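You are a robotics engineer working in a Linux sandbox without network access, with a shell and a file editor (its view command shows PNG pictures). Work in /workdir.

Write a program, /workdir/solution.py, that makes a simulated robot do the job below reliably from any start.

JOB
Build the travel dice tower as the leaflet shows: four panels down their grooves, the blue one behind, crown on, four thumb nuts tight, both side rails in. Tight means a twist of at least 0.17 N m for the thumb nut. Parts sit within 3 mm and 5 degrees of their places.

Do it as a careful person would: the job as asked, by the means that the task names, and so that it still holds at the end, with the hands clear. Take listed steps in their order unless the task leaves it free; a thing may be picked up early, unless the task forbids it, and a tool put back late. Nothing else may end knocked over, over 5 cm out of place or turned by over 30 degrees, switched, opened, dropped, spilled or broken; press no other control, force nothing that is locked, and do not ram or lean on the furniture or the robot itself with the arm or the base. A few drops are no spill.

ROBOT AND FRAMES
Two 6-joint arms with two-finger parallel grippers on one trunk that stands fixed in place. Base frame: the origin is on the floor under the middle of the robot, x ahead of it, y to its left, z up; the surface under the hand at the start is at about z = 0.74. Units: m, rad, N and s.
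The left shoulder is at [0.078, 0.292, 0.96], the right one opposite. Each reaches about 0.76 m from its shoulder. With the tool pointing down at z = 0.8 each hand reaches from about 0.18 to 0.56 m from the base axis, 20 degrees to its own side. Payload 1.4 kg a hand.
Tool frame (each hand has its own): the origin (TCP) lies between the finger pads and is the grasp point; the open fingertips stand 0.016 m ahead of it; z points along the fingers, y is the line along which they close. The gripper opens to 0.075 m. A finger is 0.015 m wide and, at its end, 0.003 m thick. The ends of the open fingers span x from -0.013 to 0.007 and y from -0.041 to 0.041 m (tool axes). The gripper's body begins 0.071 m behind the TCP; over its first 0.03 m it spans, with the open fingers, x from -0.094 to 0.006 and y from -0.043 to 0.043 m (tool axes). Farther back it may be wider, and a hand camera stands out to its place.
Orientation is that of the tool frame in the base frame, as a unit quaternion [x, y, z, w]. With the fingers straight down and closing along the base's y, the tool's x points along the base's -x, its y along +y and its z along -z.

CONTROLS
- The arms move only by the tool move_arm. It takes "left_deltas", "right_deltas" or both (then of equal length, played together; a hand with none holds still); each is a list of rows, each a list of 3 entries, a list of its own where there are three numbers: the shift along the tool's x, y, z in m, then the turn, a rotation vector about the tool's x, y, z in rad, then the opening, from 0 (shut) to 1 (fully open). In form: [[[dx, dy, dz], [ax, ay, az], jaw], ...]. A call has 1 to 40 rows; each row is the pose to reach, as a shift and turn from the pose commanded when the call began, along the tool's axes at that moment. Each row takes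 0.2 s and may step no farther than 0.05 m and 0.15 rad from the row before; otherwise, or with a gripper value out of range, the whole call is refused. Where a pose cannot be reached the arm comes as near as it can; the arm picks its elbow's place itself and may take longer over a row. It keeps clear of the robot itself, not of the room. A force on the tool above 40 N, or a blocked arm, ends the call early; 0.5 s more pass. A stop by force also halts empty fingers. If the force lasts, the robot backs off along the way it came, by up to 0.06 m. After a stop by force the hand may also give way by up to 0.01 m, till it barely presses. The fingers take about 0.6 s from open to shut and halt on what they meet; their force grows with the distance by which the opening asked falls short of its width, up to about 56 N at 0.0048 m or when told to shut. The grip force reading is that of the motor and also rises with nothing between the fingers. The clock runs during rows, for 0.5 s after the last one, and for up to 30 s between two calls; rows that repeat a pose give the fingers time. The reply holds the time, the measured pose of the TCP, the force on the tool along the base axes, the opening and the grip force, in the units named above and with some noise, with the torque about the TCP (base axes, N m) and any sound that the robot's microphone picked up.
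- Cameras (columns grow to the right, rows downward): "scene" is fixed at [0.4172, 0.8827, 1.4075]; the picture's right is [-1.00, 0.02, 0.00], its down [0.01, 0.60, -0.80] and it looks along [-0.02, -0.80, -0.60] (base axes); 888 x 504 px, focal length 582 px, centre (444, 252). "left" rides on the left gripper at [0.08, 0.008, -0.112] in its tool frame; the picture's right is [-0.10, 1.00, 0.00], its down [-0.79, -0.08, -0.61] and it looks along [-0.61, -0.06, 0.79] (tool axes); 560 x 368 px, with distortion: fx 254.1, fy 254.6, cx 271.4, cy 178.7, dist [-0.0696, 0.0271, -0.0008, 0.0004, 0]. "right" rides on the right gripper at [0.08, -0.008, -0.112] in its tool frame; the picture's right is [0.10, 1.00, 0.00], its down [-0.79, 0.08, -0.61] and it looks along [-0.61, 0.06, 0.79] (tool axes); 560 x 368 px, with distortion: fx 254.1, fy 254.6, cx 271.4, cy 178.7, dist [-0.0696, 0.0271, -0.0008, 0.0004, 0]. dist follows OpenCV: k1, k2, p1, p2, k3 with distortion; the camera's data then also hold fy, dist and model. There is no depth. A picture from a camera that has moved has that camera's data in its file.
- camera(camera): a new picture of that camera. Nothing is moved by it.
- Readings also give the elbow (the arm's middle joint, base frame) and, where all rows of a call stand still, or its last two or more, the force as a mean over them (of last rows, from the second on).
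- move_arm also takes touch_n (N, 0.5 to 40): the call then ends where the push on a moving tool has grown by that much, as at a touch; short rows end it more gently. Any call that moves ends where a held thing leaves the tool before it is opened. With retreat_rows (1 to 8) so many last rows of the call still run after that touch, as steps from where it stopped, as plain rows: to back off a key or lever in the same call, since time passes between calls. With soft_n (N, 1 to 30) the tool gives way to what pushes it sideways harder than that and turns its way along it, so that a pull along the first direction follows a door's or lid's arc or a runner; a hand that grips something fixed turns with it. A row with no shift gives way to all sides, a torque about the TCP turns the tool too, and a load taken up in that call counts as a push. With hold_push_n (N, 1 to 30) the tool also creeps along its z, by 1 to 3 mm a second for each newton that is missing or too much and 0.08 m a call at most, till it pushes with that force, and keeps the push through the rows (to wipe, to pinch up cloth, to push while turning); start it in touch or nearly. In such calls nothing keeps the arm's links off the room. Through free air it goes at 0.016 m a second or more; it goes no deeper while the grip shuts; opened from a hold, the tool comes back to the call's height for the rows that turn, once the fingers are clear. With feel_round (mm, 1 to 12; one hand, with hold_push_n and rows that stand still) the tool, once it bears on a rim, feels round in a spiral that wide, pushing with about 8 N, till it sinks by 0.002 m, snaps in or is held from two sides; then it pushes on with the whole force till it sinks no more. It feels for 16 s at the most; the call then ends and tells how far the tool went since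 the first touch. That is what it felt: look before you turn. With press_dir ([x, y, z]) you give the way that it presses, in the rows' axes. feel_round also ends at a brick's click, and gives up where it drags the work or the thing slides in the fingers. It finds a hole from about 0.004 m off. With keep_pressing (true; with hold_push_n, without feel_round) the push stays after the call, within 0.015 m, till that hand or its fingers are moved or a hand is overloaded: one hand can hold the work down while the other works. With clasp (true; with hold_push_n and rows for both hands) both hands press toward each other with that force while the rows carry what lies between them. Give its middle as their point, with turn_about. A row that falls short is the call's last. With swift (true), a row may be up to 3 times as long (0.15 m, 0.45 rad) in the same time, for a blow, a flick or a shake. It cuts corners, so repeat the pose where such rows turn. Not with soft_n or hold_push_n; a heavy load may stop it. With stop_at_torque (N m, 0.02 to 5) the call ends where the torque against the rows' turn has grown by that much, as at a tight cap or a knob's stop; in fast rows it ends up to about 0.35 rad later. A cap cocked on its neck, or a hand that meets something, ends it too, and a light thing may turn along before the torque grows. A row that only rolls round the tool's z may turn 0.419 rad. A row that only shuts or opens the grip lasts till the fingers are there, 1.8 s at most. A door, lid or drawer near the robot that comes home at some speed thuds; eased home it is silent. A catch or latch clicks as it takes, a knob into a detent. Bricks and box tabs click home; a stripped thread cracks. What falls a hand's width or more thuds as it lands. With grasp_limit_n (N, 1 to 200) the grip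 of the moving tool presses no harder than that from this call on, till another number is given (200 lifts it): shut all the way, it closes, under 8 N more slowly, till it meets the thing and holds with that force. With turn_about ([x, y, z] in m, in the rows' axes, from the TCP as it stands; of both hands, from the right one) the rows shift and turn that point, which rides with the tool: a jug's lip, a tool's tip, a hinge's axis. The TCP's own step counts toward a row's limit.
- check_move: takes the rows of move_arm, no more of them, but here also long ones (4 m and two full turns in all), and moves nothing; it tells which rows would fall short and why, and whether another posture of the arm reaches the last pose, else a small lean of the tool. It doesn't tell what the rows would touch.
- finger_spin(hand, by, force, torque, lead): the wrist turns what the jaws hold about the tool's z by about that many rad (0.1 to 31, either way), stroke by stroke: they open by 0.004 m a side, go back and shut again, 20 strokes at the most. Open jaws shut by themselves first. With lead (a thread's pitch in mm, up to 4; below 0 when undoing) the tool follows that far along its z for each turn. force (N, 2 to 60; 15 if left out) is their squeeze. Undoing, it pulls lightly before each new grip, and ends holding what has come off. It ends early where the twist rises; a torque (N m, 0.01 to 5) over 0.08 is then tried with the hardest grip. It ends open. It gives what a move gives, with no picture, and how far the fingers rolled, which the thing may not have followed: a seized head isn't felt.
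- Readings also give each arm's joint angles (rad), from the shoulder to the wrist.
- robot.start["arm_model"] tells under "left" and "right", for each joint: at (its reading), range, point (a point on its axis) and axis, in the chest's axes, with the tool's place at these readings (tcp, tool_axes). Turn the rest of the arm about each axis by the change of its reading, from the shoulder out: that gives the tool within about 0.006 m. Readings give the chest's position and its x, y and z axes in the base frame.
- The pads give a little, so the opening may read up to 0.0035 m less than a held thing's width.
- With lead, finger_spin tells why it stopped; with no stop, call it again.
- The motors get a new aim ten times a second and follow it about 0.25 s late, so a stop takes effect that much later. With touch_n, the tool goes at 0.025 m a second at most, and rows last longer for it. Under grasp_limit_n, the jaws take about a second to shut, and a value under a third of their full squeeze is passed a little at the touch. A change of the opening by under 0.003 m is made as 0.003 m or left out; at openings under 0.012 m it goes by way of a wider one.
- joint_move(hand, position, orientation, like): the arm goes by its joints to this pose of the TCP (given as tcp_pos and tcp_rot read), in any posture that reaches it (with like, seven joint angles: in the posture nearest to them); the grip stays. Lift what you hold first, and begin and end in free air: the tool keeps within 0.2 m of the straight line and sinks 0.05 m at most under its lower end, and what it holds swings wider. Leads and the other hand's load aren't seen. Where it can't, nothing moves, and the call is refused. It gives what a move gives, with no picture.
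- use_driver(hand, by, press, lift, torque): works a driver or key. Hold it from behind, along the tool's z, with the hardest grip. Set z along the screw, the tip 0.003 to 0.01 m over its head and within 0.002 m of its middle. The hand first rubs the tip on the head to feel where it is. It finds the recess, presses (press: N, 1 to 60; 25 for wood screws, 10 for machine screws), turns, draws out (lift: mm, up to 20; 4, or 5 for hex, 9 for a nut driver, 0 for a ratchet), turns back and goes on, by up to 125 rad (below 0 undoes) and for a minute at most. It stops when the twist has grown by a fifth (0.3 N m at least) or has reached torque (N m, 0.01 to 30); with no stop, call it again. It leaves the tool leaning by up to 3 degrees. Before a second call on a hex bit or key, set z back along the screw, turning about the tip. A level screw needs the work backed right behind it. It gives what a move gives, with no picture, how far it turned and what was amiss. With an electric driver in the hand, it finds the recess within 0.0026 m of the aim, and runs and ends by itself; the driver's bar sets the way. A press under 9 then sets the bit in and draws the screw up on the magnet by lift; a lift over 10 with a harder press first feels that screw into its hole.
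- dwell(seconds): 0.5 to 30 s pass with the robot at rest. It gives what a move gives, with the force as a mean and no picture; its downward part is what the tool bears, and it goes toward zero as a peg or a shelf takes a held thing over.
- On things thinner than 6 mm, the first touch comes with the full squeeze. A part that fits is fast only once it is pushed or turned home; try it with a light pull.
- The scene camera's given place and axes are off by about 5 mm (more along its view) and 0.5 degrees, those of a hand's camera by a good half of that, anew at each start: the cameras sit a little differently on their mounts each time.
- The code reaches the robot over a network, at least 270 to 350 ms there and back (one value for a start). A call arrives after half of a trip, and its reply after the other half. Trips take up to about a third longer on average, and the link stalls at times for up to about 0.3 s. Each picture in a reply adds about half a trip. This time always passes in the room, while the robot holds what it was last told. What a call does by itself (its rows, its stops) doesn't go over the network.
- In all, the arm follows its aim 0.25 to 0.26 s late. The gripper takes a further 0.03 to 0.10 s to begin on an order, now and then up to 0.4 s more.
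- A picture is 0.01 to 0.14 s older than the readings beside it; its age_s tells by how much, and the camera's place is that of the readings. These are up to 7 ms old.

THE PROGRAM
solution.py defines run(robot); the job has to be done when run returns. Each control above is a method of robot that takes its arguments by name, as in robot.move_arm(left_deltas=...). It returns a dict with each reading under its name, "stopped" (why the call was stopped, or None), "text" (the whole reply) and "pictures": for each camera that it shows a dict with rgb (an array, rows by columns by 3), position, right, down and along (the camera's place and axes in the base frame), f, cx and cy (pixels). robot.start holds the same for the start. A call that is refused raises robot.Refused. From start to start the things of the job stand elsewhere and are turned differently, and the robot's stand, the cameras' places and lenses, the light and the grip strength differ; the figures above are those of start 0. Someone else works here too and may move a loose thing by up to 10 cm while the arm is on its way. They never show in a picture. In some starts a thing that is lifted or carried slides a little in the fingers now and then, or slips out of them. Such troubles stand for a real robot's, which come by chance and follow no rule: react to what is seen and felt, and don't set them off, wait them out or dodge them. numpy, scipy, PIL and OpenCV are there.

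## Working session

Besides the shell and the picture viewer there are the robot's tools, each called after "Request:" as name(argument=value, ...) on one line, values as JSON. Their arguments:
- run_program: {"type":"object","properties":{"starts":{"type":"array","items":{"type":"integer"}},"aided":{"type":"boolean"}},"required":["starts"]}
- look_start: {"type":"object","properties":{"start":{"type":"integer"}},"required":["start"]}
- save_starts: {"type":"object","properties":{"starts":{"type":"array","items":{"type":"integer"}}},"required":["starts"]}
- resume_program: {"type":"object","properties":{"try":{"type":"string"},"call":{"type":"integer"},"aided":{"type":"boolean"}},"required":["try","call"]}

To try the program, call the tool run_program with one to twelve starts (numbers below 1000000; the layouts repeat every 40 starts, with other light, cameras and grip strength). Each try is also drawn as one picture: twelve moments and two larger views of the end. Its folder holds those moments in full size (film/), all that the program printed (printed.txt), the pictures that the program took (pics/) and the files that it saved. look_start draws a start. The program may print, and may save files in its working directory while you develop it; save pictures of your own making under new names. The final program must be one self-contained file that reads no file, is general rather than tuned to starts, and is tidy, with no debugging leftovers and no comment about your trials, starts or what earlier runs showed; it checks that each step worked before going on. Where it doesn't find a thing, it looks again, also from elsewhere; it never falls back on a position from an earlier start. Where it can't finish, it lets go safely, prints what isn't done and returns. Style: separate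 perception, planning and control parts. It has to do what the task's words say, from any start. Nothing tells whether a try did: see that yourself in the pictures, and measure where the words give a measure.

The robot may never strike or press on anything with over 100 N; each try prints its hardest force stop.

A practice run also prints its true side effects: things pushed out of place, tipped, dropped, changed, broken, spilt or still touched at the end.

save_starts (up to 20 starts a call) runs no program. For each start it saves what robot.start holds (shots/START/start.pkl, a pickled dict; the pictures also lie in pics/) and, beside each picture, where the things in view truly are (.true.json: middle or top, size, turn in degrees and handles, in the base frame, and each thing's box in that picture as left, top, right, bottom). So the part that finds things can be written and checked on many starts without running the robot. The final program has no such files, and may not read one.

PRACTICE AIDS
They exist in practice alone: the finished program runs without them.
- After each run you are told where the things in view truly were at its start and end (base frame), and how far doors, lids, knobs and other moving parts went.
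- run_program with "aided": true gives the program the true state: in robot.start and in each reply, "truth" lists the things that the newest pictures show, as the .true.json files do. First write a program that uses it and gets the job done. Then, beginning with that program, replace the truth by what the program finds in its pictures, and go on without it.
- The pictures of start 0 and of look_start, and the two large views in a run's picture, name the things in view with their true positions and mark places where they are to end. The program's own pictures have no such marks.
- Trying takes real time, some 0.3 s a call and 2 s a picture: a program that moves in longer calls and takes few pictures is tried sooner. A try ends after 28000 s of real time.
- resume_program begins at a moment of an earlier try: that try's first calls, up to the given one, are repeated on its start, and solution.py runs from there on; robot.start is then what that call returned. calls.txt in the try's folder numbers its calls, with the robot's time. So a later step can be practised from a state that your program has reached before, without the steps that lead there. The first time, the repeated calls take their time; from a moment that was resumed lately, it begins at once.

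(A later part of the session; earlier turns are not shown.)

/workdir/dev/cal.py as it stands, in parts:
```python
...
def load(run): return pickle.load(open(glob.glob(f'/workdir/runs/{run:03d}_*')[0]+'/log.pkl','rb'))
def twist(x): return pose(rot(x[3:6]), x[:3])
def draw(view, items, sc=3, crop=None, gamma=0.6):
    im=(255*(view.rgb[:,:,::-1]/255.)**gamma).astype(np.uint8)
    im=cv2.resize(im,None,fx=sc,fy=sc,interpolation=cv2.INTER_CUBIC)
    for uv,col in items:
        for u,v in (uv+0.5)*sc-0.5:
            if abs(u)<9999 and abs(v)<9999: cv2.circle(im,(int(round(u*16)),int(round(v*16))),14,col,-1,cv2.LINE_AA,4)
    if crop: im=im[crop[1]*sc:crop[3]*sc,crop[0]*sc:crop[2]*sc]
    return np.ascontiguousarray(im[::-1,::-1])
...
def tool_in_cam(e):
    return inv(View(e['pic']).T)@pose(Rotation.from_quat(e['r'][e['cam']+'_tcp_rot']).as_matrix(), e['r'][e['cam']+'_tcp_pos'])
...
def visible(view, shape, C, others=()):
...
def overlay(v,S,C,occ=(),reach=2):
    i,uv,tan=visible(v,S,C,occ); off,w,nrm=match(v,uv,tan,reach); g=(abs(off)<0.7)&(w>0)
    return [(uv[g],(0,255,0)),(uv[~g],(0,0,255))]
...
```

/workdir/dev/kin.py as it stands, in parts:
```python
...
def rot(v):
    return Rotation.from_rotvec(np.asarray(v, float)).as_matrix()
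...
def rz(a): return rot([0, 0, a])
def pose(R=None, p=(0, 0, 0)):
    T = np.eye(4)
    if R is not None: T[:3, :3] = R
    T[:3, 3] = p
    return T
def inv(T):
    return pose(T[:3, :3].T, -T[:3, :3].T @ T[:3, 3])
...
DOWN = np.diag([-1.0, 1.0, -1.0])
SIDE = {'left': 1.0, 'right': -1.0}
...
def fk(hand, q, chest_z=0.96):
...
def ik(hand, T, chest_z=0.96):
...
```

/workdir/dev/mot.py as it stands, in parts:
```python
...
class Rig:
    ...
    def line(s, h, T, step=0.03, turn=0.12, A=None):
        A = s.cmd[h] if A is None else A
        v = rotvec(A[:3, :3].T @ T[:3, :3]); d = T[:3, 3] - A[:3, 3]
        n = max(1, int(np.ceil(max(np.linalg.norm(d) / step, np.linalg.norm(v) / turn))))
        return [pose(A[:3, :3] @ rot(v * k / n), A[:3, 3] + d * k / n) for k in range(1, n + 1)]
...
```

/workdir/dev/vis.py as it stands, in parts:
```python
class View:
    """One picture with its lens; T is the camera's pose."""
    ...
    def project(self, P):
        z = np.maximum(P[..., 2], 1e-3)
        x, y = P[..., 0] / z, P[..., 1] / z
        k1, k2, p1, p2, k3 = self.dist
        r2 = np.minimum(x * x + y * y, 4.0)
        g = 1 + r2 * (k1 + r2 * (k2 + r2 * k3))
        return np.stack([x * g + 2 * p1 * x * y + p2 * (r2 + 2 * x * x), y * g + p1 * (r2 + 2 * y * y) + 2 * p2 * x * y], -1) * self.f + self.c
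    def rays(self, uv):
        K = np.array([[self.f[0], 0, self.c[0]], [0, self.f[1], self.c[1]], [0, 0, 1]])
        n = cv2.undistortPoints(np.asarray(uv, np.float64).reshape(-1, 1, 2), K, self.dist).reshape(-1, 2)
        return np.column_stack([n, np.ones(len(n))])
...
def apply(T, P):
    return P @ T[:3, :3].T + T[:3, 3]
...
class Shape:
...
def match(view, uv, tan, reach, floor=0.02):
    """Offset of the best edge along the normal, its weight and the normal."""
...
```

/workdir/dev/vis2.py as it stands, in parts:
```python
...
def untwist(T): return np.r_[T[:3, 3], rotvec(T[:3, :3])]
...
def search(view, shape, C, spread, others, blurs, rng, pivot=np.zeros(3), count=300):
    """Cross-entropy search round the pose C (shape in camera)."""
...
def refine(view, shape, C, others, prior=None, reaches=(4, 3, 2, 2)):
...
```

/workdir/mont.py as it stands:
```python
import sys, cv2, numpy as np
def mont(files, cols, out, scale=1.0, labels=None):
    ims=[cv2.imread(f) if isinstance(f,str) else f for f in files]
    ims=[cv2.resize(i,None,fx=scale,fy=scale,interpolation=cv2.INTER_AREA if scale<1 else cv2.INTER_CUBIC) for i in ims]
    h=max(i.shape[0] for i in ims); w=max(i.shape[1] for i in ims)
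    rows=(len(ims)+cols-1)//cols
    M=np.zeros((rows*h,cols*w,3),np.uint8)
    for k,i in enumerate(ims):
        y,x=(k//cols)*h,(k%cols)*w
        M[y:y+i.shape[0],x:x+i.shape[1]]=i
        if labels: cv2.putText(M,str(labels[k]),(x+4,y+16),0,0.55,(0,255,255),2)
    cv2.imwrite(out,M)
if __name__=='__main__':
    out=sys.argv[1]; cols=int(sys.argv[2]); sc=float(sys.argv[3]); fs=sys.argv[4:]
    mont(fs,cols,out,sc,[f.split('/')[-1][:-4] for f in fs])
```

```bash
cd /workdir; cat > dev/t3.py <<'E'
exec(open('/workdir/dev/cal.py').read())
L=load(6); R6=pickle.load(open('/workdir/dev/r6.pkl','rb'))
print([t for t in L[0]['truth'] if 'frame' in t['name']] if isinstance(L[0]['truth'],list) else L[0]['truth'].keys())
def chain(hand,q,E=None):
    s=SIDE[hand]; E=[np.eye(4)]*7 if E is None else E
    steps=[(pose(None,[.06,s*.3,.96]),(0,0,-s),0),(pose(None,[.02,0,0]),(0,1,0),0),(pose(None,[0,0,.264]),(0,1,0),np.pi/2),(pose(None,[.245,0,.06]),(0,1,0),np.pi/2),(pose(None,[0,0,-.074]),(s,0,0),np.pi/2),(np.eye(4),(0,0,s),0)]
    T=np.eye(4); F=[];ax=[]
    for (A,a,z),qi,e in zip(steps,q,E):
        T=T@A@e@pose(rot(np.array(a,float)*(qi-z))); F.append(T); ax.append(T[:3,:3]@a)
    return T@pose(DOWN,[-.044,0,-.1663]),F,ax
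def grav(hand,q):
    T,F,ax=chain(hand,q)
    ms=[(1,1.5,(0,0,.13)),(2,1.0,(.12,0,.05)),(3,.45,(0,0,-.05)),(4,.4,(-.02,0,-.01)),(5,.75,(-.045,0,-.07))]
    return np.array([sum(np.cross(apply(F[k],np.array(c))-F[j][:3,3],[0,0,-9.81*m])@ax[j] for k,m,c in ms if k>=j) for j in range(6)])
D=[]
for e,r in zip(L,R6):
    h=e['cam']; qj=np.delete(e['r'][h+'_joint angles'],2); v=View(e['pic'])
    D.append(dict(h=h,Tc=v.T,M=inv(fk(h,qj))@v.T,C=r[0],H=r[1],cmd=ik(h,e['cmd'][h])[0]))
MN={}
for h in SIDE:
    Ms=[d['M'] for d in D if d['h']==h]; MN[h]=Ms[0]@twist(np.median([untwist(inv(Ms[0])@M) for M in Ms],0)); print(h,untwist(MN[h]),np.std([untwist(inv(MN[h])@M) for M in Ms],0))
prev={}
for d in D:
    d['q']=ik(d['h'],d['Tc']@inv(MN[d['h']]))[0]; d['g']=grav(d['h'],d['q']); d['dir']=np.sign(d['q']-prev.get(d['h'],d['q'])); prev[d['h']]=d['q']
tr=[t for t in L[0]['truth'] if 'frame' in t['name']][0]; F0=pose(rz(np.radians(tr['yaw'])),[*tr['centre'][:2],.74])
G=dict(off=(6,.04),mount=(6,[.004]*3+[.008]*3),sag=(6,.01),gain=(6,.02),harm=(12,.02),link=(36,([.002]*3+[.005]*3)*6),back=(6,.005),gsign=(6,.005),len=(6,.003))
def fit(groups,fsd=(.001,.001,.0005,.002,.002,.006),show=False):
    idx={};n=6;sd=list(fsd)
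    for h in SIDE:
        for g in groups: idx[h,g]=slice(n,n+G[g][0]); n+=G[g][0]; sd+=list(np.ones(G[g][0])*G[g][1])
    sd=np.array(sd)
    def model(x,d):
        h=d['h']; get=lambda g:x[idx[h,g]] if g in groups else np.zeros(G[g][0]); q=d['q']
        qq=q+get('off')+get('sag')*d['g']+get('gain')*(q-[.5,.3,1.5,1,1.5,0])+get('harm')[:6]*np.sin(q)+get('harm')[6:]*np.cos(q)+get('back')*d['dir']+get('gsign')*np.tanh(d['g']/.05)
        l=get('len'); E=[twist(e) for e in get('link').reshape(6,6)]
        for k,v in ((2,(0,0,l[0])),(3,(l[1],0,l[2])),(4,(0,0,l[3])),(1,(l[4],0,l[5]))): E[k]=E[k]@pose(None,v)
        T,F,ax=chain(h,qq,E)
        return T@MN[h]@twist(get('mount'))@d['C'],F,ax
    Fr=lambda x:F0@twist(x[:6])
    W=[]
    for d in D:
        T,F,ax=model(np.zeros(n),d); Ti=inv(T)
        J=np.array([np.r_[Ti[:3,:3]@np.cross(a,T[:3,3]-f[:3,3]),Ti[:3,:3]@a] for f,a in zip(F,ax)]).T
        S=J@J.T*.0015**2+np.linalg.inv(d['H'])*1.0+np.diag([.0002**2]*3+[.0005**2]*3); W.append(np.linalg.inv(np.linalg.cholesky(S))); d['J']=J
    res=lambda x:np.array([untwist(inv(Fr(x))@model(x,d)[0]) for d in D])
    f=lambda x:np.r_[np.einsum('nij,nj->ni',np.array(W),res(x)).ravel(),x/sd]
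    x=np.zeros(n)
    for it in range(3):
        r=f(x); J=np.array([(f(x+np.eye(n)[k]*1e-6)-r)/1e-6 for k in range(n)]).T; x=x-np.linalg.lstsq(J,r,rcond=None)[0]
    r=f(x); e=res(x)
    print(groups,'chi2 %.0f prior %.0f logdet %.0f'%((r[:-n]**2).sum(),(r[-n:]**2).sum(),np.linalg.slogdet(J.T@J*sd[:,None]*sd)[1]),'rms',e.std(0)*1000,'frame',x[:6]*1000)
    if show:
        for k,s in idx.items(): print(k,np.round(x[s]*1000,1))
        print('joint res',np.array([np.linalg.solve(d['J'],ee) for d,ee in zip(D,e)]).std(0)*1000)
B=['off','mount','sag']
fit(B,show=True)
for g in ('gain','harm','back','gsign','len','link'): fit(B+[g],show=True)
E
time python dev/t3.py
```

```text
[{'name': 'tower frame', 'centre': [0.378, -0.038, 0.827], 'size': [0.24, 0.136, 0.174], 'yaw': -141.0, 'tilt': 0, 'foot_top_z': [0.74, 0.914]}]
left [ 0.0793  0.0087 -0.1106 -0.4965 -0.547   1.6011] [0.0005 0.0005 0.0004 0.001  0.0009 0.0008]
right [ 0.08   -0.0079 -0.112  -0.5335 -0.4841  1.4153] [0.0004 0.0002 0.0002 0.0007 0.0011 0.0012]
['off', 'mount', 'sag'] chi2 581 prior 108 logdet 212 rms [0.8927 0.8714 0.7554 2.626  3.3634 2.9623] frame [  6.9812   3.6726  -1.2143  -3.7026  -8.8247 -14.2196]
('left', 'off') [ 14.  -12.4   5.1 -13.9  -6.9  43.8]
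('left', 'mount') [-2.  -0.2 -1.2 -0.3 -2.9 -3.2]
('left', 'sag') [-0.   1.4 -0.1  7.1  5.4  3.2]
('right', 'off') [-17.2  24.4 -43.9  53.   18.4 -29.2]
('right', 'mount') [-3.1 -4.1 -4.7 -1.7 -0.3  0.4]
('right', 'sag') [-0.  -0.6  4.   2.3 -3.7  5.5]
joint res [ 4.2569  7.4319 11.0203  6.9556  4.0371  5.0427]
['off', 'mount', 'sag', 'gain'] chi2 534 prior 93 logdet 258 rms [0.8665 0.6182 0.7382 2.8741 3.2909 2.894 ] frame [  6.1521   3.9602  -1.0126  -3.9729  -7.0121 -14.2875]
('left', 'off') [ 13.9 -22.3  25.9  -5.4  -4.9  42.8]
('left', 'mount') [-2.  -0.8 -0.1 -1.5 -3.  -3.3]
('left', 'sag') [-0.   2.9 -5.3  2.2  0.9 -2.3]
('left', 'gain') [-0.5 -7.1  9.7 -5.1 -3.7 -1.1]
('right', 'off') [-17.7  26.  -36.3  42.3  18.  -30.3]
('right', 'mount') [-3.  -3.4 -6.1  1.5 -0.   0.5]
('right', 'sag') [ 0.  -0.8  3.4  7.6  8.3 -9.6]
('right', 'gain') [-3.1  3.2  4.6  9.5 12.6 -1.8]
joint res [ 4.1466  7.3607 10.5959  7.0424  3.8312  4.8958]
['off', 'mount', 'sag', 'harm'] chi2 511 prior 97 logdet 278 rms [0.8378 0.6165 0.7536 2.9115 3.1513 2.6999] frame [  6.0464   4.07    -1.0022  -3.8746  -6.8227 -14.3129]
('left', 'off') [ 16.1 -18.6  20.4  -4.6   5.8  41.9]
('left', 'mount') [-1.9 -0.8 -0.1 -1.6 -2.8 -3.1]
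('left', 'sag') [ 0.   3.4 -5.2  2.   1.  -4.8]
('left', 'harm') [ -2.3 -13.3   6.   -3.  -11.1  -2.3  -1.1  -4.7  -9.9   3.    3.    0.9]
('right', 'off') [-16.1  35.3 -34.2  62.4   0.1 -31.7]
('right', 'mount') [-3.1 -3.4 -6.3  1.9 -0.2  0.4]
('right', 'sag') [-0.  -0.4  3.6  9.5  9.5 -6. ]
('right', 'harm') [ -3.7  -0.2  -2.4 -13.5  19.3  -3.1   0.4 -12.2  -5.2 -19.4 -11.2   3.5]
joint res [ 4.1644  7.323  10.5523  6.97    3.7374  4.5698]
['off', 'mount', 'sag', 'back'] chi2 543 prior 99 logdet 272 rms [0.8922 0.7157 0.7252 2.6956 3.3919 2.8171] frame [  6.4029   3.5257  -1.1668  -4.2572  -8.7463 -13.5494]
('left', 'off') [ 12.8 -11.4   6.  -13.5  -7.   43.3]
('left', 'mount') [-2.   0.  -1.3 -0.6 -2.8 -3.1]
('left', 'sag') [ 0.   1.4 -0.4  6.6  4.8 -0.1]
('left', 'back') [-0.9  0.2  0.8 -0.  -0.4 -0.3]
('right', 'off') [-17.5  30.3 -44.3  52.   17.6 -29.8]
('right', 'mount') [-3.1 -3.8 -5.  -1.9 -0.5  0.2]
('right', 'sag') [-0.  -1.1  3.8  2.  -4.5  0.7]
('right', 'back') [-2.   1.3  0.8  0.4  0.1 -0.6]
joint res [ 4.1294  7.4747 11.032   7.0877  3.9222  4.9611]
['off', 'mount', 'sag', 'gsign'] chi2 573 prior 107 logdet 232 rms [0.9186 0.8429 0.7803 2.7202 3.3668 2.9205] frame [  6.9845   3.7343  -1.1911  -3.6435  -8.7213 -14.208 ]
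('left', 'off') [ 14.1 -12.1   5.9 -12.9  -6.4  43.9]
('left', 'mount') [-2.  -0.2 -1.  -0.4 -2.9 -3.2]
('left', 'sag') [-0.   1.4 -0.4  1.4  2.3  4.4]
('left', 'gsign') [ 0.  -0.2  0.1  2.   1.  -0.2]
('right', 'off') [-17.3  23.9 -42.7  52.7  18.5 -29.4]
('right', 'mount') [-3.1 -4.1 -4.7 -1.9 -0.2  0.4]
('right', 'sag') [ 0.  -0.6  4.  -1.2 -4.5 -4.9]
('right', 'gsign') [ 0.   0.4 -0.7  1.  -0.   1.5]
joint res [ 4.2363  7.4548 11.0364  7.052   3.9357  5.0394]
['off', 'mount', 'sag', 'len'] chi2 481 prior 75 logdet 232 rms [0.8057 0.7641 0.596  2.6453 3.0153 2.9264] frame [ 3.3406  2.2237 -0.21   -3.9094 -9.5538 -8.0093]
('left', 'off') [  5.1  -8.1  12.7 -21.4  -7.9  41.5]
('left', 'mount') [-2.   0.1 -1.5 -0.1 -3.  -3.2]
('left', 'sag') [ 0.   0.9 -0.   4.7  6.2  4.7]
('left', 'len') [ 3.1  1.7 -0.4 -5.7 -5.2  5.9]
('right', 'off') [-14.4  -5.5  34.3  38.7  17.6 -32.2]
('right', 'mount') [-3.  -6.8 -1.4 -1.3 -0.3  0.2]
('right', 'sag') [-0.   0.5 -3.8  8.2 -1.9  7.5]
('right', 'len') [0.9 5.7 1.5 4.6 3.5 1.6]
joint res [4.1428 6.5297 9.2266 5.919  3.8629 4.9934]
['off', 'mount', 'sag', 'link'] chi2 388 prior 60 logdet 270 rms [0.713  0.5784 0.4947 2.4541 2.9362 2.7998] frame [ 1.0585  1.151  -0.0924 -1.5569 -2.6885 -4.3265]
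('left', 'off') [ -0.1 -10.4  15.7 -23.2 -12.4  41.9]
('left', 'mount') [-1.9 -2.3  1.1 -0.9 -3.2 -3.4]
('left', 'sag') [-0.   1.   0.   4.5  6.4  3.6]
('left', 'link') [-4.   4.5  2.   0.5 -8.1  0.  -0.6  0.4  2.1  3.3 -0.2 -0.  -0.2  0.4  3.   2.6  0.2 -1.1  1.1  0.4 -0.1  1.8 -0.4 -1.6  0.7  0.4 -2.4 -0.2 -0.   2.4  0.7 -2.9 -0.6
 -0.2  3.   0.7]
('right', 'off') [ -9.3 -10.4  15.7  37.   13.4 -30. ]
('right', 'mount') [-3.  -5.2 -3.8  0.5  0.1  0.6]
('right', 'sag') [0.  1.  0.9 6.6 6.  7.4]
('right', 'link') [  4.4   1.8  -0.6   5.8 -14.6  -0.1  -0.1   0.2  -0.6  -0.3  -0.2  -0.2  -0.2   0.2   0.3   1.4   0.2   0.    3.2   0.2   1.   -3.6   0.6  -0.5   2.4   0.2   0.6  -0.2
   1.7  -0.2   2.4   0.1  -0.   -0.2   1.9   0.5]
joint res [3.995  6.2471 8.8418 5.6147 3.6933 4.9006]
real	0m20.701s
user	0m22.964s
sys	0m0.136s
```

```bash
cd /workdir; python - <<'E'
s=open('dev/t3.py').read()
s=s.replace("len=(6,.003))","len=(6,.003),base=(6,[.005]*3+[.012]*3))").replace("        T,F,ax=chain(h,qq,E)","        E[0]=E[0]@twist(get('base'))\n        T,F,ax=chain(h,qq,E)")
s=s[:s.index("B=['off'")]+"""B=['off','mount','sag','base']
fit(B,show=True)
for g in ('gain','harm','back','gsign','len','link'): fit(B+[g])
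fit(['off','mount','base'],show=True)
"""
open('dev/t3.py','w').write(s)
E
python dev/t3.py
```

```text
[{'name': 'tower frame', 'centre': [0.378, -0.038, 0.827], 'size': [0.24, 0.136, 0.174], 'yaw': -141.0, 'tilt': 0, 'foot_top_z': [0.74, 0.914]}]
left [ 0.0793  0.0087 -0.1106 -0.4965 -0.547   1.6011] [0.0005 0.0005 0.0004 0.001  0.0009 0.0008]
right [ 0.08   -0.0079 -0.112  -0.5335 -0.4841  1.4153] [0.0004 0.0002 0.0002 0.0007 0.0011 0.0012]
['off', 'mount', 'sag', 'base'] chi2 462 prior 27 logdet 239 rms [0.6915 0.7755 0.6277 2.5206 2.7206 2.9626] frame [ 0.3592  0.1461 -0.0259 -0.179  -0.798  -1.0863]
('left', 'off') [  0.3  -6.5  19.  -30.3 -11.2  44.3]
('left', 'mount') [-2.  -1.4  0.2  2.  -3.6 -3.8]
('left', 'sag') [-0.   1.4 -0.1 10.9 13.5  5.3]
('left', 'base') [ -3.8   3.3   5.1   2.6 -15.8  -0. ]
('right', 'off') [ -5.   10.5  11.9  38.9  15.4 -29.4]
('right', 'mount') [-2.9 -2.7 -7.   2.3  0.4  0.8]
('right', 'sag') [ 0.   0.6 -0.7  9.3 13.   5.5]
('right', 'base') [  8.5   5.1  -2.5   7.7 -21.2  -0.4]
joint res [3.8952 6.7842 9.5581 5.9622 3.7001 5.0004]
['off', 'mount', 'sag', 'base', 'gain'] chi2 421 prior 29 logdet 282 rms [0.6804 0.5628 0.6239 2.6551 2.7104 2.842 ] frame [ 0.3396  0.1815 -0.0491 -0.3043 -0.7199 -1.1519]
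['off', 'mount', 'sag', 'base', 'harm'] chi2 401 prior 32 logdet 303 rms [0.6736 0.5456 0.6299 2.7006 2.6008 2.6721] frame [ 0.3334  0.1819 -0.0519 -0.2801 -0.7175 -1.0049]
['off', 'mount', 'sag', 'base', 'back'] chi2 430 prior 26 logdet 299 rms [0.6633 0.6828 0.6114 2.6031 2.7249 2.8384] frame [ 0.328   0.1512 -0.026  -0.2237 -0.8009 -1.1474]
['off', 'mount', 'sag', 'base', 'gsign'] chi2 459 prior 24 logdet 258 rms [0.7103 0.7509 0.6385 2.5658 2.7086 2.9263] frame [ 0.3616  0.1465 -0.0242 -0.1643 -0.7776 -1.047 ]
['off', 'mount', 'sag', 'base', 'len'] chi2 402 prior 35 logdet 254 rms [0.6921 0.5938 0.5274 2.5209 2.7816 2.95  ] frame [ 0.2495  0.3032 -0.0431 -0.3281 -0.7745 -1.1822]
['off', 'mount', 'sag', 'base', 'link'] chi2 374 prior 36 logdet 284 rms [0.6757 0.5346 0.5038 2.4469 2.8535 2.8022] frame [ 0.1856  0.2698 -0.0233 -0.3044 -0.6911 -1.3013]
['off', 'mount', 'base'] chi2 582 prior 18 logdet 204 rms [0.886  0.692  0.7231 3.0218 3.1296 3.0148] frame [ 0.3296  0.1958  0.0113 -0.1492 -0.7048 -1.0762]
('left', 'off') [ -0.6   7.7   7.1 -25.3 -12.1  43.6]
('left', 'mount') [-2.3  0.4 -1.4 -1.8 -3.  -3.1]
('left', 'base') [ -4.7   4.1   2.9   8.2 -10.1   0.1]
('right', 'off') [ -5.2  10.8   2.4  43.6  15.6 -30. ]
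('right', 'mount') [-3.  -1.9 -7.6 -1.4 -0.2  0.3]
('right', 'base') [  8.    4.9  -4.    3.2 -15.2  -0.5]
joint res [ 4.0415  8.2117 10.6335  6.6764  3.778   4.8166]
```

```bash
cd /workdir
cat > dev/t.py <<'E'
exec(open('/workdir/dev/cal.py').read())
L=load(6)
V=[];C0=[]
for h,rg in(('left',range(22)),('right',range(46,68))):
    pic=dict(L[rg[0]]['pic']); pic['rgb']=np.mean([L[i]['pic']['rgb'] for i in rg],0).astype(np.uint8); V.append(View(pic)); C0.append(tool_in_cam(L[rg[0]]))
Cs=[inv(twist(np.array(m)/1000))@C for m,C in zip(([-2,-1.4,.2,2,-3.6,-3.8],[-2.9,-2.7,-7,2.3,.4,.8]),C0)]
import matplotlib
E
python -c "import matplotlib" ; sed -i '$d' dev/t.py; cat >> dev/t.py <<'E'
im=np.zeros((900,1600,3),np.uint8)+255
for k,(v,C) in enumerate(zip(V,Cs)):
    g=cv2.resize(v.rgb.astype(np.float32),None,fx=4,fy=4,interpolation=cv2.INTER_CUBIC)
    m=((g[...,0]-g[...,2])/g.sum(2)<0.035)&(g[...,0]<125); m[:130*4]=0; m[262*4:]=0; m[:,:110*4]=0; m[:,440*4:]=0
    cs=sorted(cv2.findContours(m.astype(np.uint8),cv2.RETR_EXTERNAL,cv2.CHAIN_APPROX_NONE)[0],key=len)[-2:]
    for j,c in enumerate(cs):
        uv=(c[:,0]+.5)/4-.5; uv=uv[uv[:,1]<258]
        Ci=inv(C); d=v.rays(uv)@Ci[:3,:3].T; o=Ci[:3,3]
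        s=np.sign((o+d*.13)[:,1].mean())
        A=o+d*((s*.0375-o[1])/d[:,1])[:,None]; B=o+d*((.003-o[0])/d[:,0])[:,None]
        col=[(255,0,0),(0,160,0),(0,0,255),(200,0,200)][2*k+j]
        for a in A: cv2.circle(im,(int(600+a[0]*8000),int(600+a[2]*8000)),1,col)
        for b in B: cv2.circle(im,(int(800+s*b[1]*8000),int(600+b[2]*8000)),1,col)
for t in range(-70,100,10):
    cv2.line(im,(0,600+t*8),(1600,600+t*8),(200,200,200)); cv2.putText(im,str(t),(0,600+t*8),0,.5,(0,0,0))
    if t<=20: cv2.line(im,(600+t*8,0),(600+t*8,900),(200,200,200)); cv2.putText(im,str(t),(600+t*8,890),0,.5,(0,0,0))
    if t>=10: cv2.line(im,(800+t*8,0),(800+t*8,900),(200,200,200)); cv2.putText(im,str(t),(800+t*8,890),0,.5,(0,0,0))
cv2.imwrite('/workdir/v/m.png',im)
E
python dev/t.py
```

```text
Traceback (most recent call last):
  File "<string>", line 1, in <module>
    import matplotlib
ModuleNotFoundError: No module named 'matplotlib'
```

View /workdir/v/m.png

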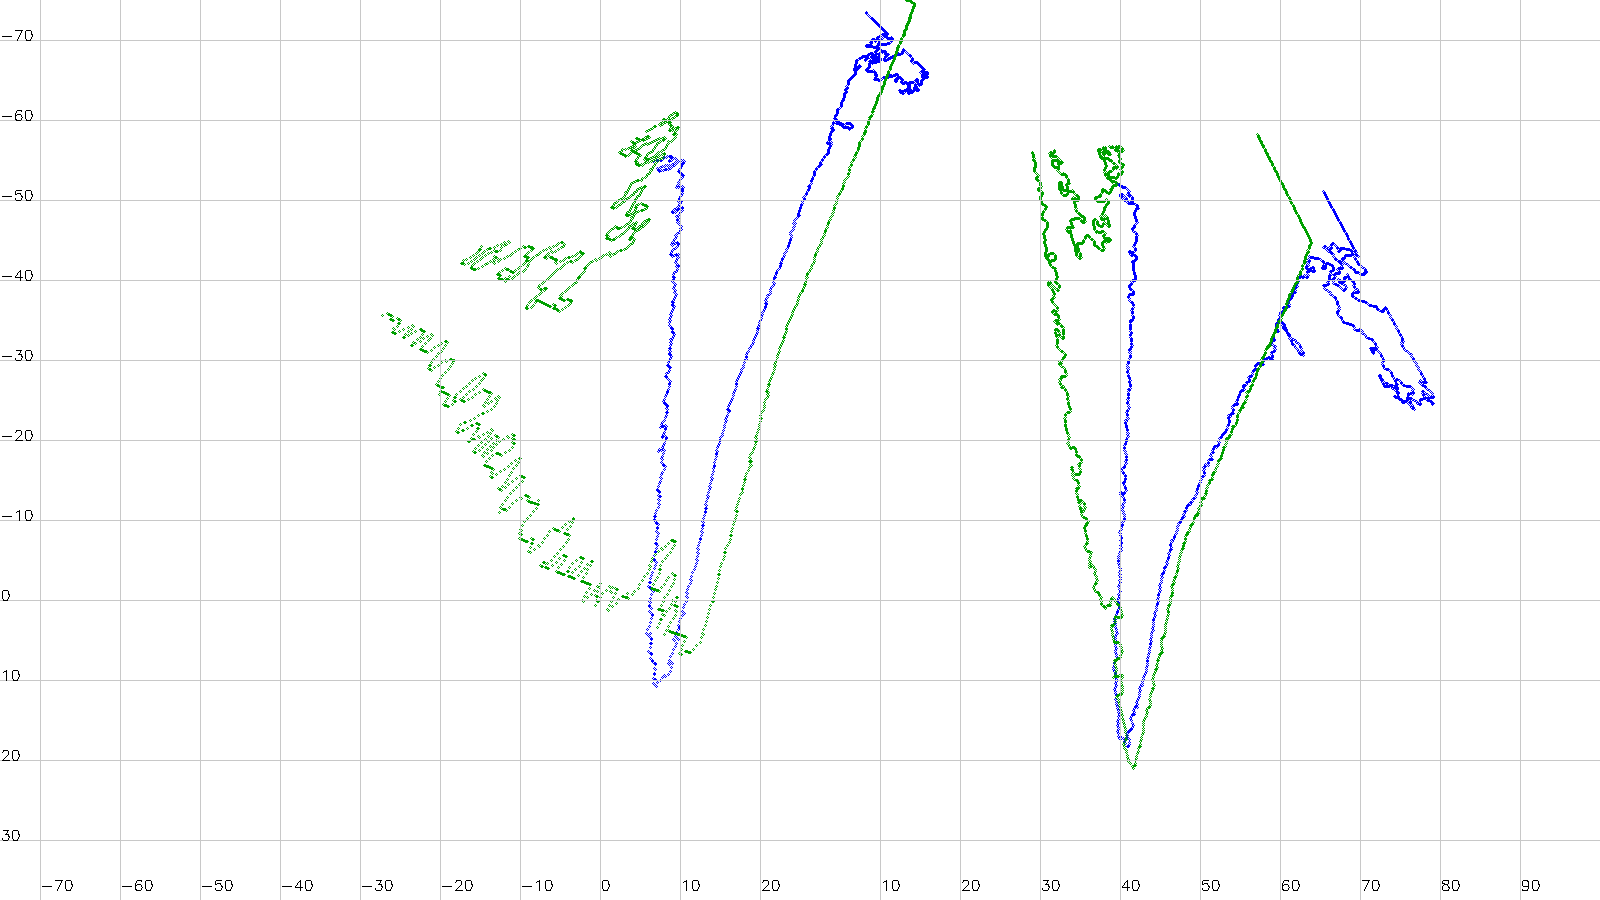

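```bash
cd /workdir; cat > dev/t.py <<'E'
exec(open('/workdir/dev/cal.py').read())
def make_fing(p,keep):
    lines=[]
    for s in(-1,1):
        y=.0375
        back=[(p['b0'],y,.011),(p['b1'],y,-.036)]
        outer=[(.003,y+p['o0'],.016),(.003,y+p['o1'],-.006),(.003,y+p['o2'],-.02),(.003,y+p['o3'],-.034)]
        bevel=[(p['v0'],y,.014),(p['v1'],y,.016)]
        tip=[(.003,y+.002,p['t']),(.003,y+.0035,p['t'])]
        for c in (back,outer,tip):
            c=np.array(c)*[1,s,1]; lines+=list(zip(c,c[1:]))
    return Shape([],0.001,lines,keep=keep,clear=True)
p=dict(b0=-.0095,b1=-.042,o0=.0045,o1=.0095,o2=.0155,o3=.022,v0=-.006,v1=0,t=.019)
V=[];C0=[]
for s in range(40):
    st=pickle.load(open(f'/workdir/shots/{s}/start.pkl','rb'))
    for h in SIDE:
        v=View(st['pictures'][h]); v.tone=v.tone; V.append(v); C0.append(inv(v.T)@fk(h,np.delete(st['arm_model'][h]['at'],2)))
def adj(C): return np.block([[C[:3,:3],np.cross(C[:3,3],C[:3,:3].T).T],[np.zeros((3,3)),C[:3,:3]]])
pri=np.diag([1/.003**2]*3+[1/.005**2]*3)*0.3
def fitm(v,S,C):
    A=adj(C); best=None
    for k in range(3):
        C1,_=search(v,S,C,np.array([.003,.003,.003,.002,.002,.002]),[],[4,3,3,2,2,1.5],rng,count=200)
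        r=refine(v,S,C1,[],A.T@pri@A,(3,2,2))
        if best is None or r[2]>best[2]: best=r
    return best
rng=np.random.default_rng(0)
S=make_fing(p,None); R=[fitm(v,S,C) for v,C in zip(V,C0)]; Cs=[r[0] for r in R]
print(np.round([r[2] for r in R],2))
fr=['b0','b1','o0','o1','o2','o3','t']
for reach in (3,2,2,2,2):
    S=make_fing(p,None); Sd=[make_fing({**p,k:p[k]+1e-5},S) for k in fr]; n=len(fr)
    HH=np.eye(n)*1e4; bb=np.zeros(n); keep=[]; sc=[]
    for v,C,Cn in zip(V,Cs,C0):
        i,uv,tan=visible(v,S,C); off,w,nrm=match(v,uv,tan,reach)
        Jp=np.column_stack([((v.project(apply(C,s.P[i]))-uv)*nrm).sum(1)/1e-5 for s in Sd])
        Jc=np.column_stack([((v.project(apply(C@twist(np.eye(6)[k]*1e-5),S.P[i]))-uv)*nrm).sum(1)/1e-5 for k in range(6)])
        W=w/(1+(off/(0.25*reach+.1))**2)**2; A=adj(C); Pr=A.T@pri@A; x0=untwist(inv(C)@Cn); sc.append(((abs(off)<.6)&(w>0)).mean())
        Hc=Jc.T@(Jc*W[:,None])+Pr; bc=Jc.T@(W*off)+Pr@x0; X=Jp.T@(Jc*W[:,None])
        HH+=Jp.T@(Jp*W[:,None])-X@np.linalg.solve(Hc,X.T); bb+=Jp.T@(W*off)-X@np.linalg.solve(Hc,bc); keep.append((Hc,bc,X))
    x=np.linalg.solve(HH,bb)
    for k,d in zip(fr,x): p[k]+=d
    Cs=[C@twist(np.linalg.solve(Hc,bc-X.T@x)) for C,(Hc,bc,X) in zip(Cs,keep)]
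    E=np.array([untwist(Cn@inv(C)) for C,Cn in zip(Cs,C0)])*1000
    print({k:round(float(p[k])*1000,2) for k in fr},np.median(sc),E.mean(0),E.std(0))
print(np.round(sc,2)); print(E[36:38]); print('L',E[0::2].mean(0),'R',E[1::2].mean(0))
o=np.argsort(sc)
mont([draw(V[i],overlay(V[i],S,Cs[i]),3,(130,110,430,260)) for i in list(o[:4])+list(o[40:44])],2,'/workdir/v/m.png',0.9)
E
time python dev/t.py
```

```text
bash:  2044 Killed                     python dev/t.py

real	0m54.389s
user	0m15.446s
sys	0m17.588s
```

View /workdir/v/m.png

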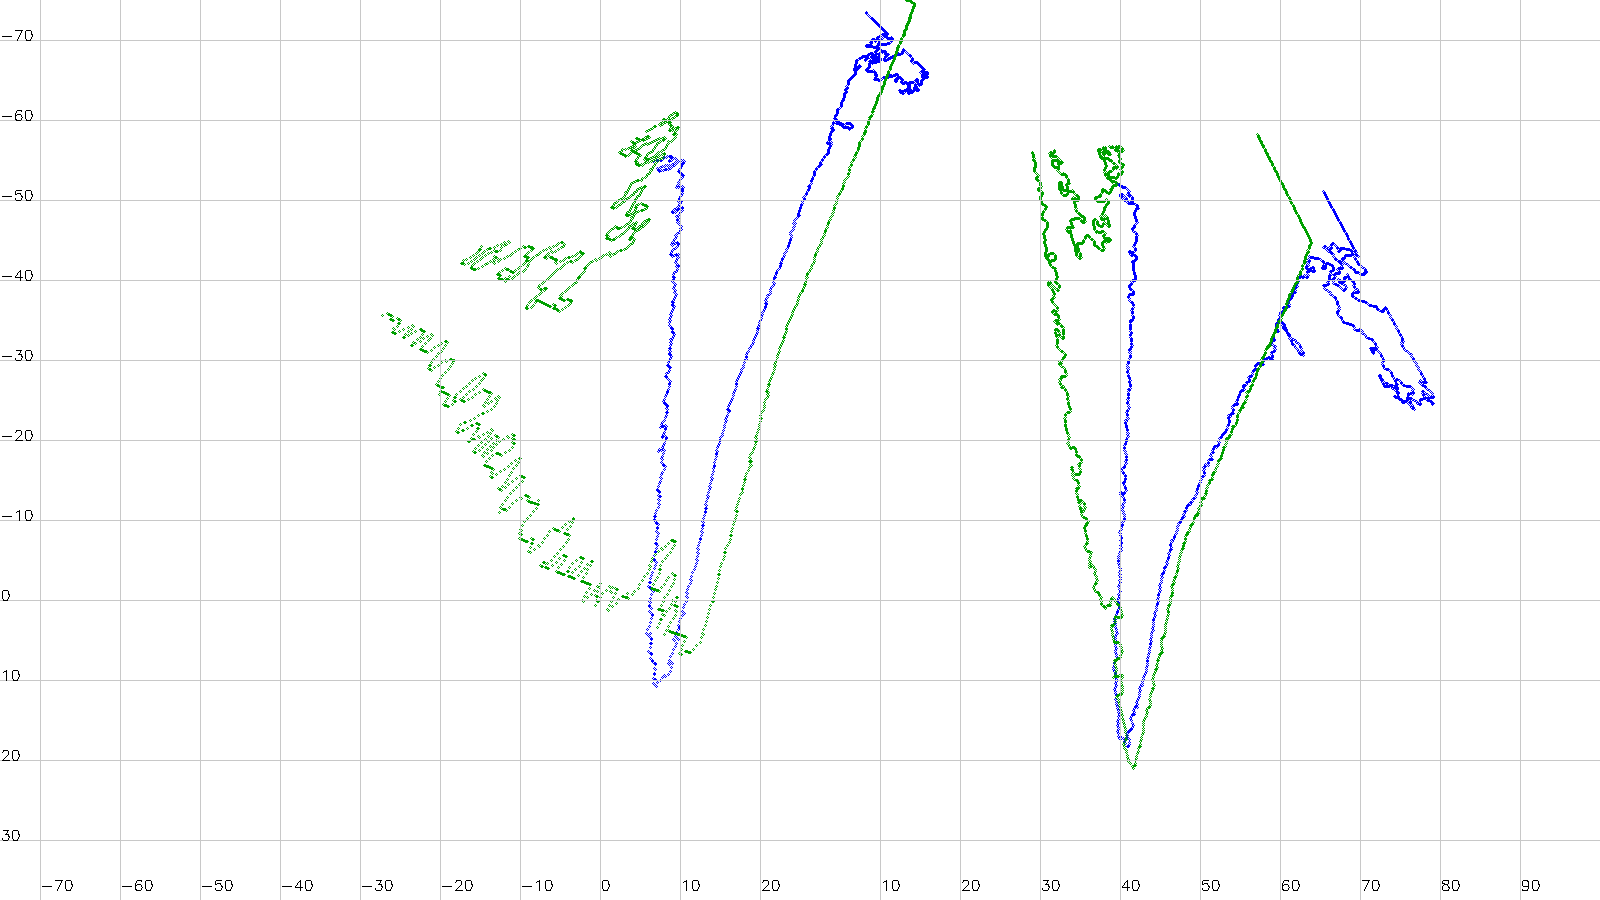

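```bash
cd /workdir; sed -i 's/^    return best$/    v.maps.clear(); return best/' dev/t.py; time python dev/t.py
```

```text
[0.73 0.72 0.68 0.71 0.76 0.74 0.63 0.62 0.74 0.66 0.82 0.73 0.76 0.8  0.78 0.76 0.75 0.78 0.76 0.74 0.67 0.79 0.74 0.76 0.63 0.72 0.71 0.67 0.78 0.6  0.71 0.75 0.69
 0.74 0.64 0.67 0.75 0.71 0.63 0.7  0.72 0.72 0.7  0.74 0.84 0.78 0.67 0.77 0.73 0.8  0.72 0.77 0.76 0.69 0.66 0.74 0.78 0.73 0.62 0.69 0.76 0.72 0.69 0.79 0.76 0.69
 0.65 0.73 0.69 0.76 0.8  0.73 0.74 0.71 0.79 0.81 0.75 0.71 0.57 0.62]
{'b0': -15.33, 'b1': -47.67, 'o0': 3.47, 'o1': 7.54, 'o2': 13.3, 'o3': 19.32, 't': 18.48} 0.7004504504504505 [-0.0846 -0.6191  4.7201  0.2993  0.0109 -0.3595] [1.8759 1.8201 3.6181 3.0709 1.7045 4.3767]
{'b0': -16.81, 'b1': -48.65, 'o0': 3.21, 'o1': 7.12, 'o2': 12.84, 'o3': 18.8, 't': 18.51} 0.8423423423423423 [-0.037  -0.6097  5.863   0.2183 -0.2996 -0.3389] [1.9221 1.7922 3.6154 3.151  1.9143 3.4638]
{'b0': -17.54, 'b1': -49.09, 'o0': 3.04, 'o1': 6.91, 'o2': 12.6, 'o3': 18.55, 't': 18.46} 0.8636363636363636 [-0.0179 -0.5846  6.4422  0.3434 -0.4164 -0.2953] [1.9661 1.7768 3.6109 3.1847 2.2255 3.0855]
{'b0': -17.97, 'b1': -49.33, 'o0': 2.92, 'o1': 6.79, 'o2': 12.46, 'o3': 18.4, 't': 18.47} 0.8727272727272727 [-0.0136 -0.5671  6.7813  0.4368 -0.4347 -0.2816] [1.9855 1.7693 3.6116 3.1862 2.4712 2.9517]
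{'b0': -18.24, 'b1': -49.49, 'o0': 2.85, 'o1': 6.7, 'o2': 12.37, 'o3': 18.3, 't': 18.54} 0.8727272727272727 [-0.0176 -0.5553  7.0066  0.5116 -0.4059 -0.2909] [2.     1.7739 3.613  3.1813 2.6503 2.8983]
[0.92 0.9  0.86 0.84 0.92 0.95 0.87 0.74 0.91 0.8  0.93 0.93 0.9  0.9  0.93 0.85 0.91 0.9  0.88 0.88 0.86 0.88 0.94 0.91 0.85 0.87 0.86 0.93 0.92 0.77 0.87 0.96 0.85
 0.87 0.85 0.77 0.83 0.82 0.81 0.81 0.87 0.87 0.84 0.87 0.89 0.87 0.74 0.89 0.85 0.94 0.95 0.86 0.85 0.94 0.87 0.88 0.81 0.9  0.86 0.83 0.84 0.91 0.82 0.89 0.91 0.9
 0.78 0.92 0.87 0.9  0.94 0.89 0.84 0.9  0.87 0.9  0.86 0.86 0.87 0.85]
[[-1.4678 -2.2644  8.3283  2.2709 -2.42   -1.9932]
 [-3.5311 -3.6855  3.8795  3.1681  1.9777  3.9359]]
L [ 0.7113 -0.1698  6.5775  0.8795 -2.0791  0.0292] R [-0.7465 -0.9408  7.4358  0.1437  1.2672 -0.611 ]
real	0m20.161s
user	0m18.930s
sys	0m1.291s
```

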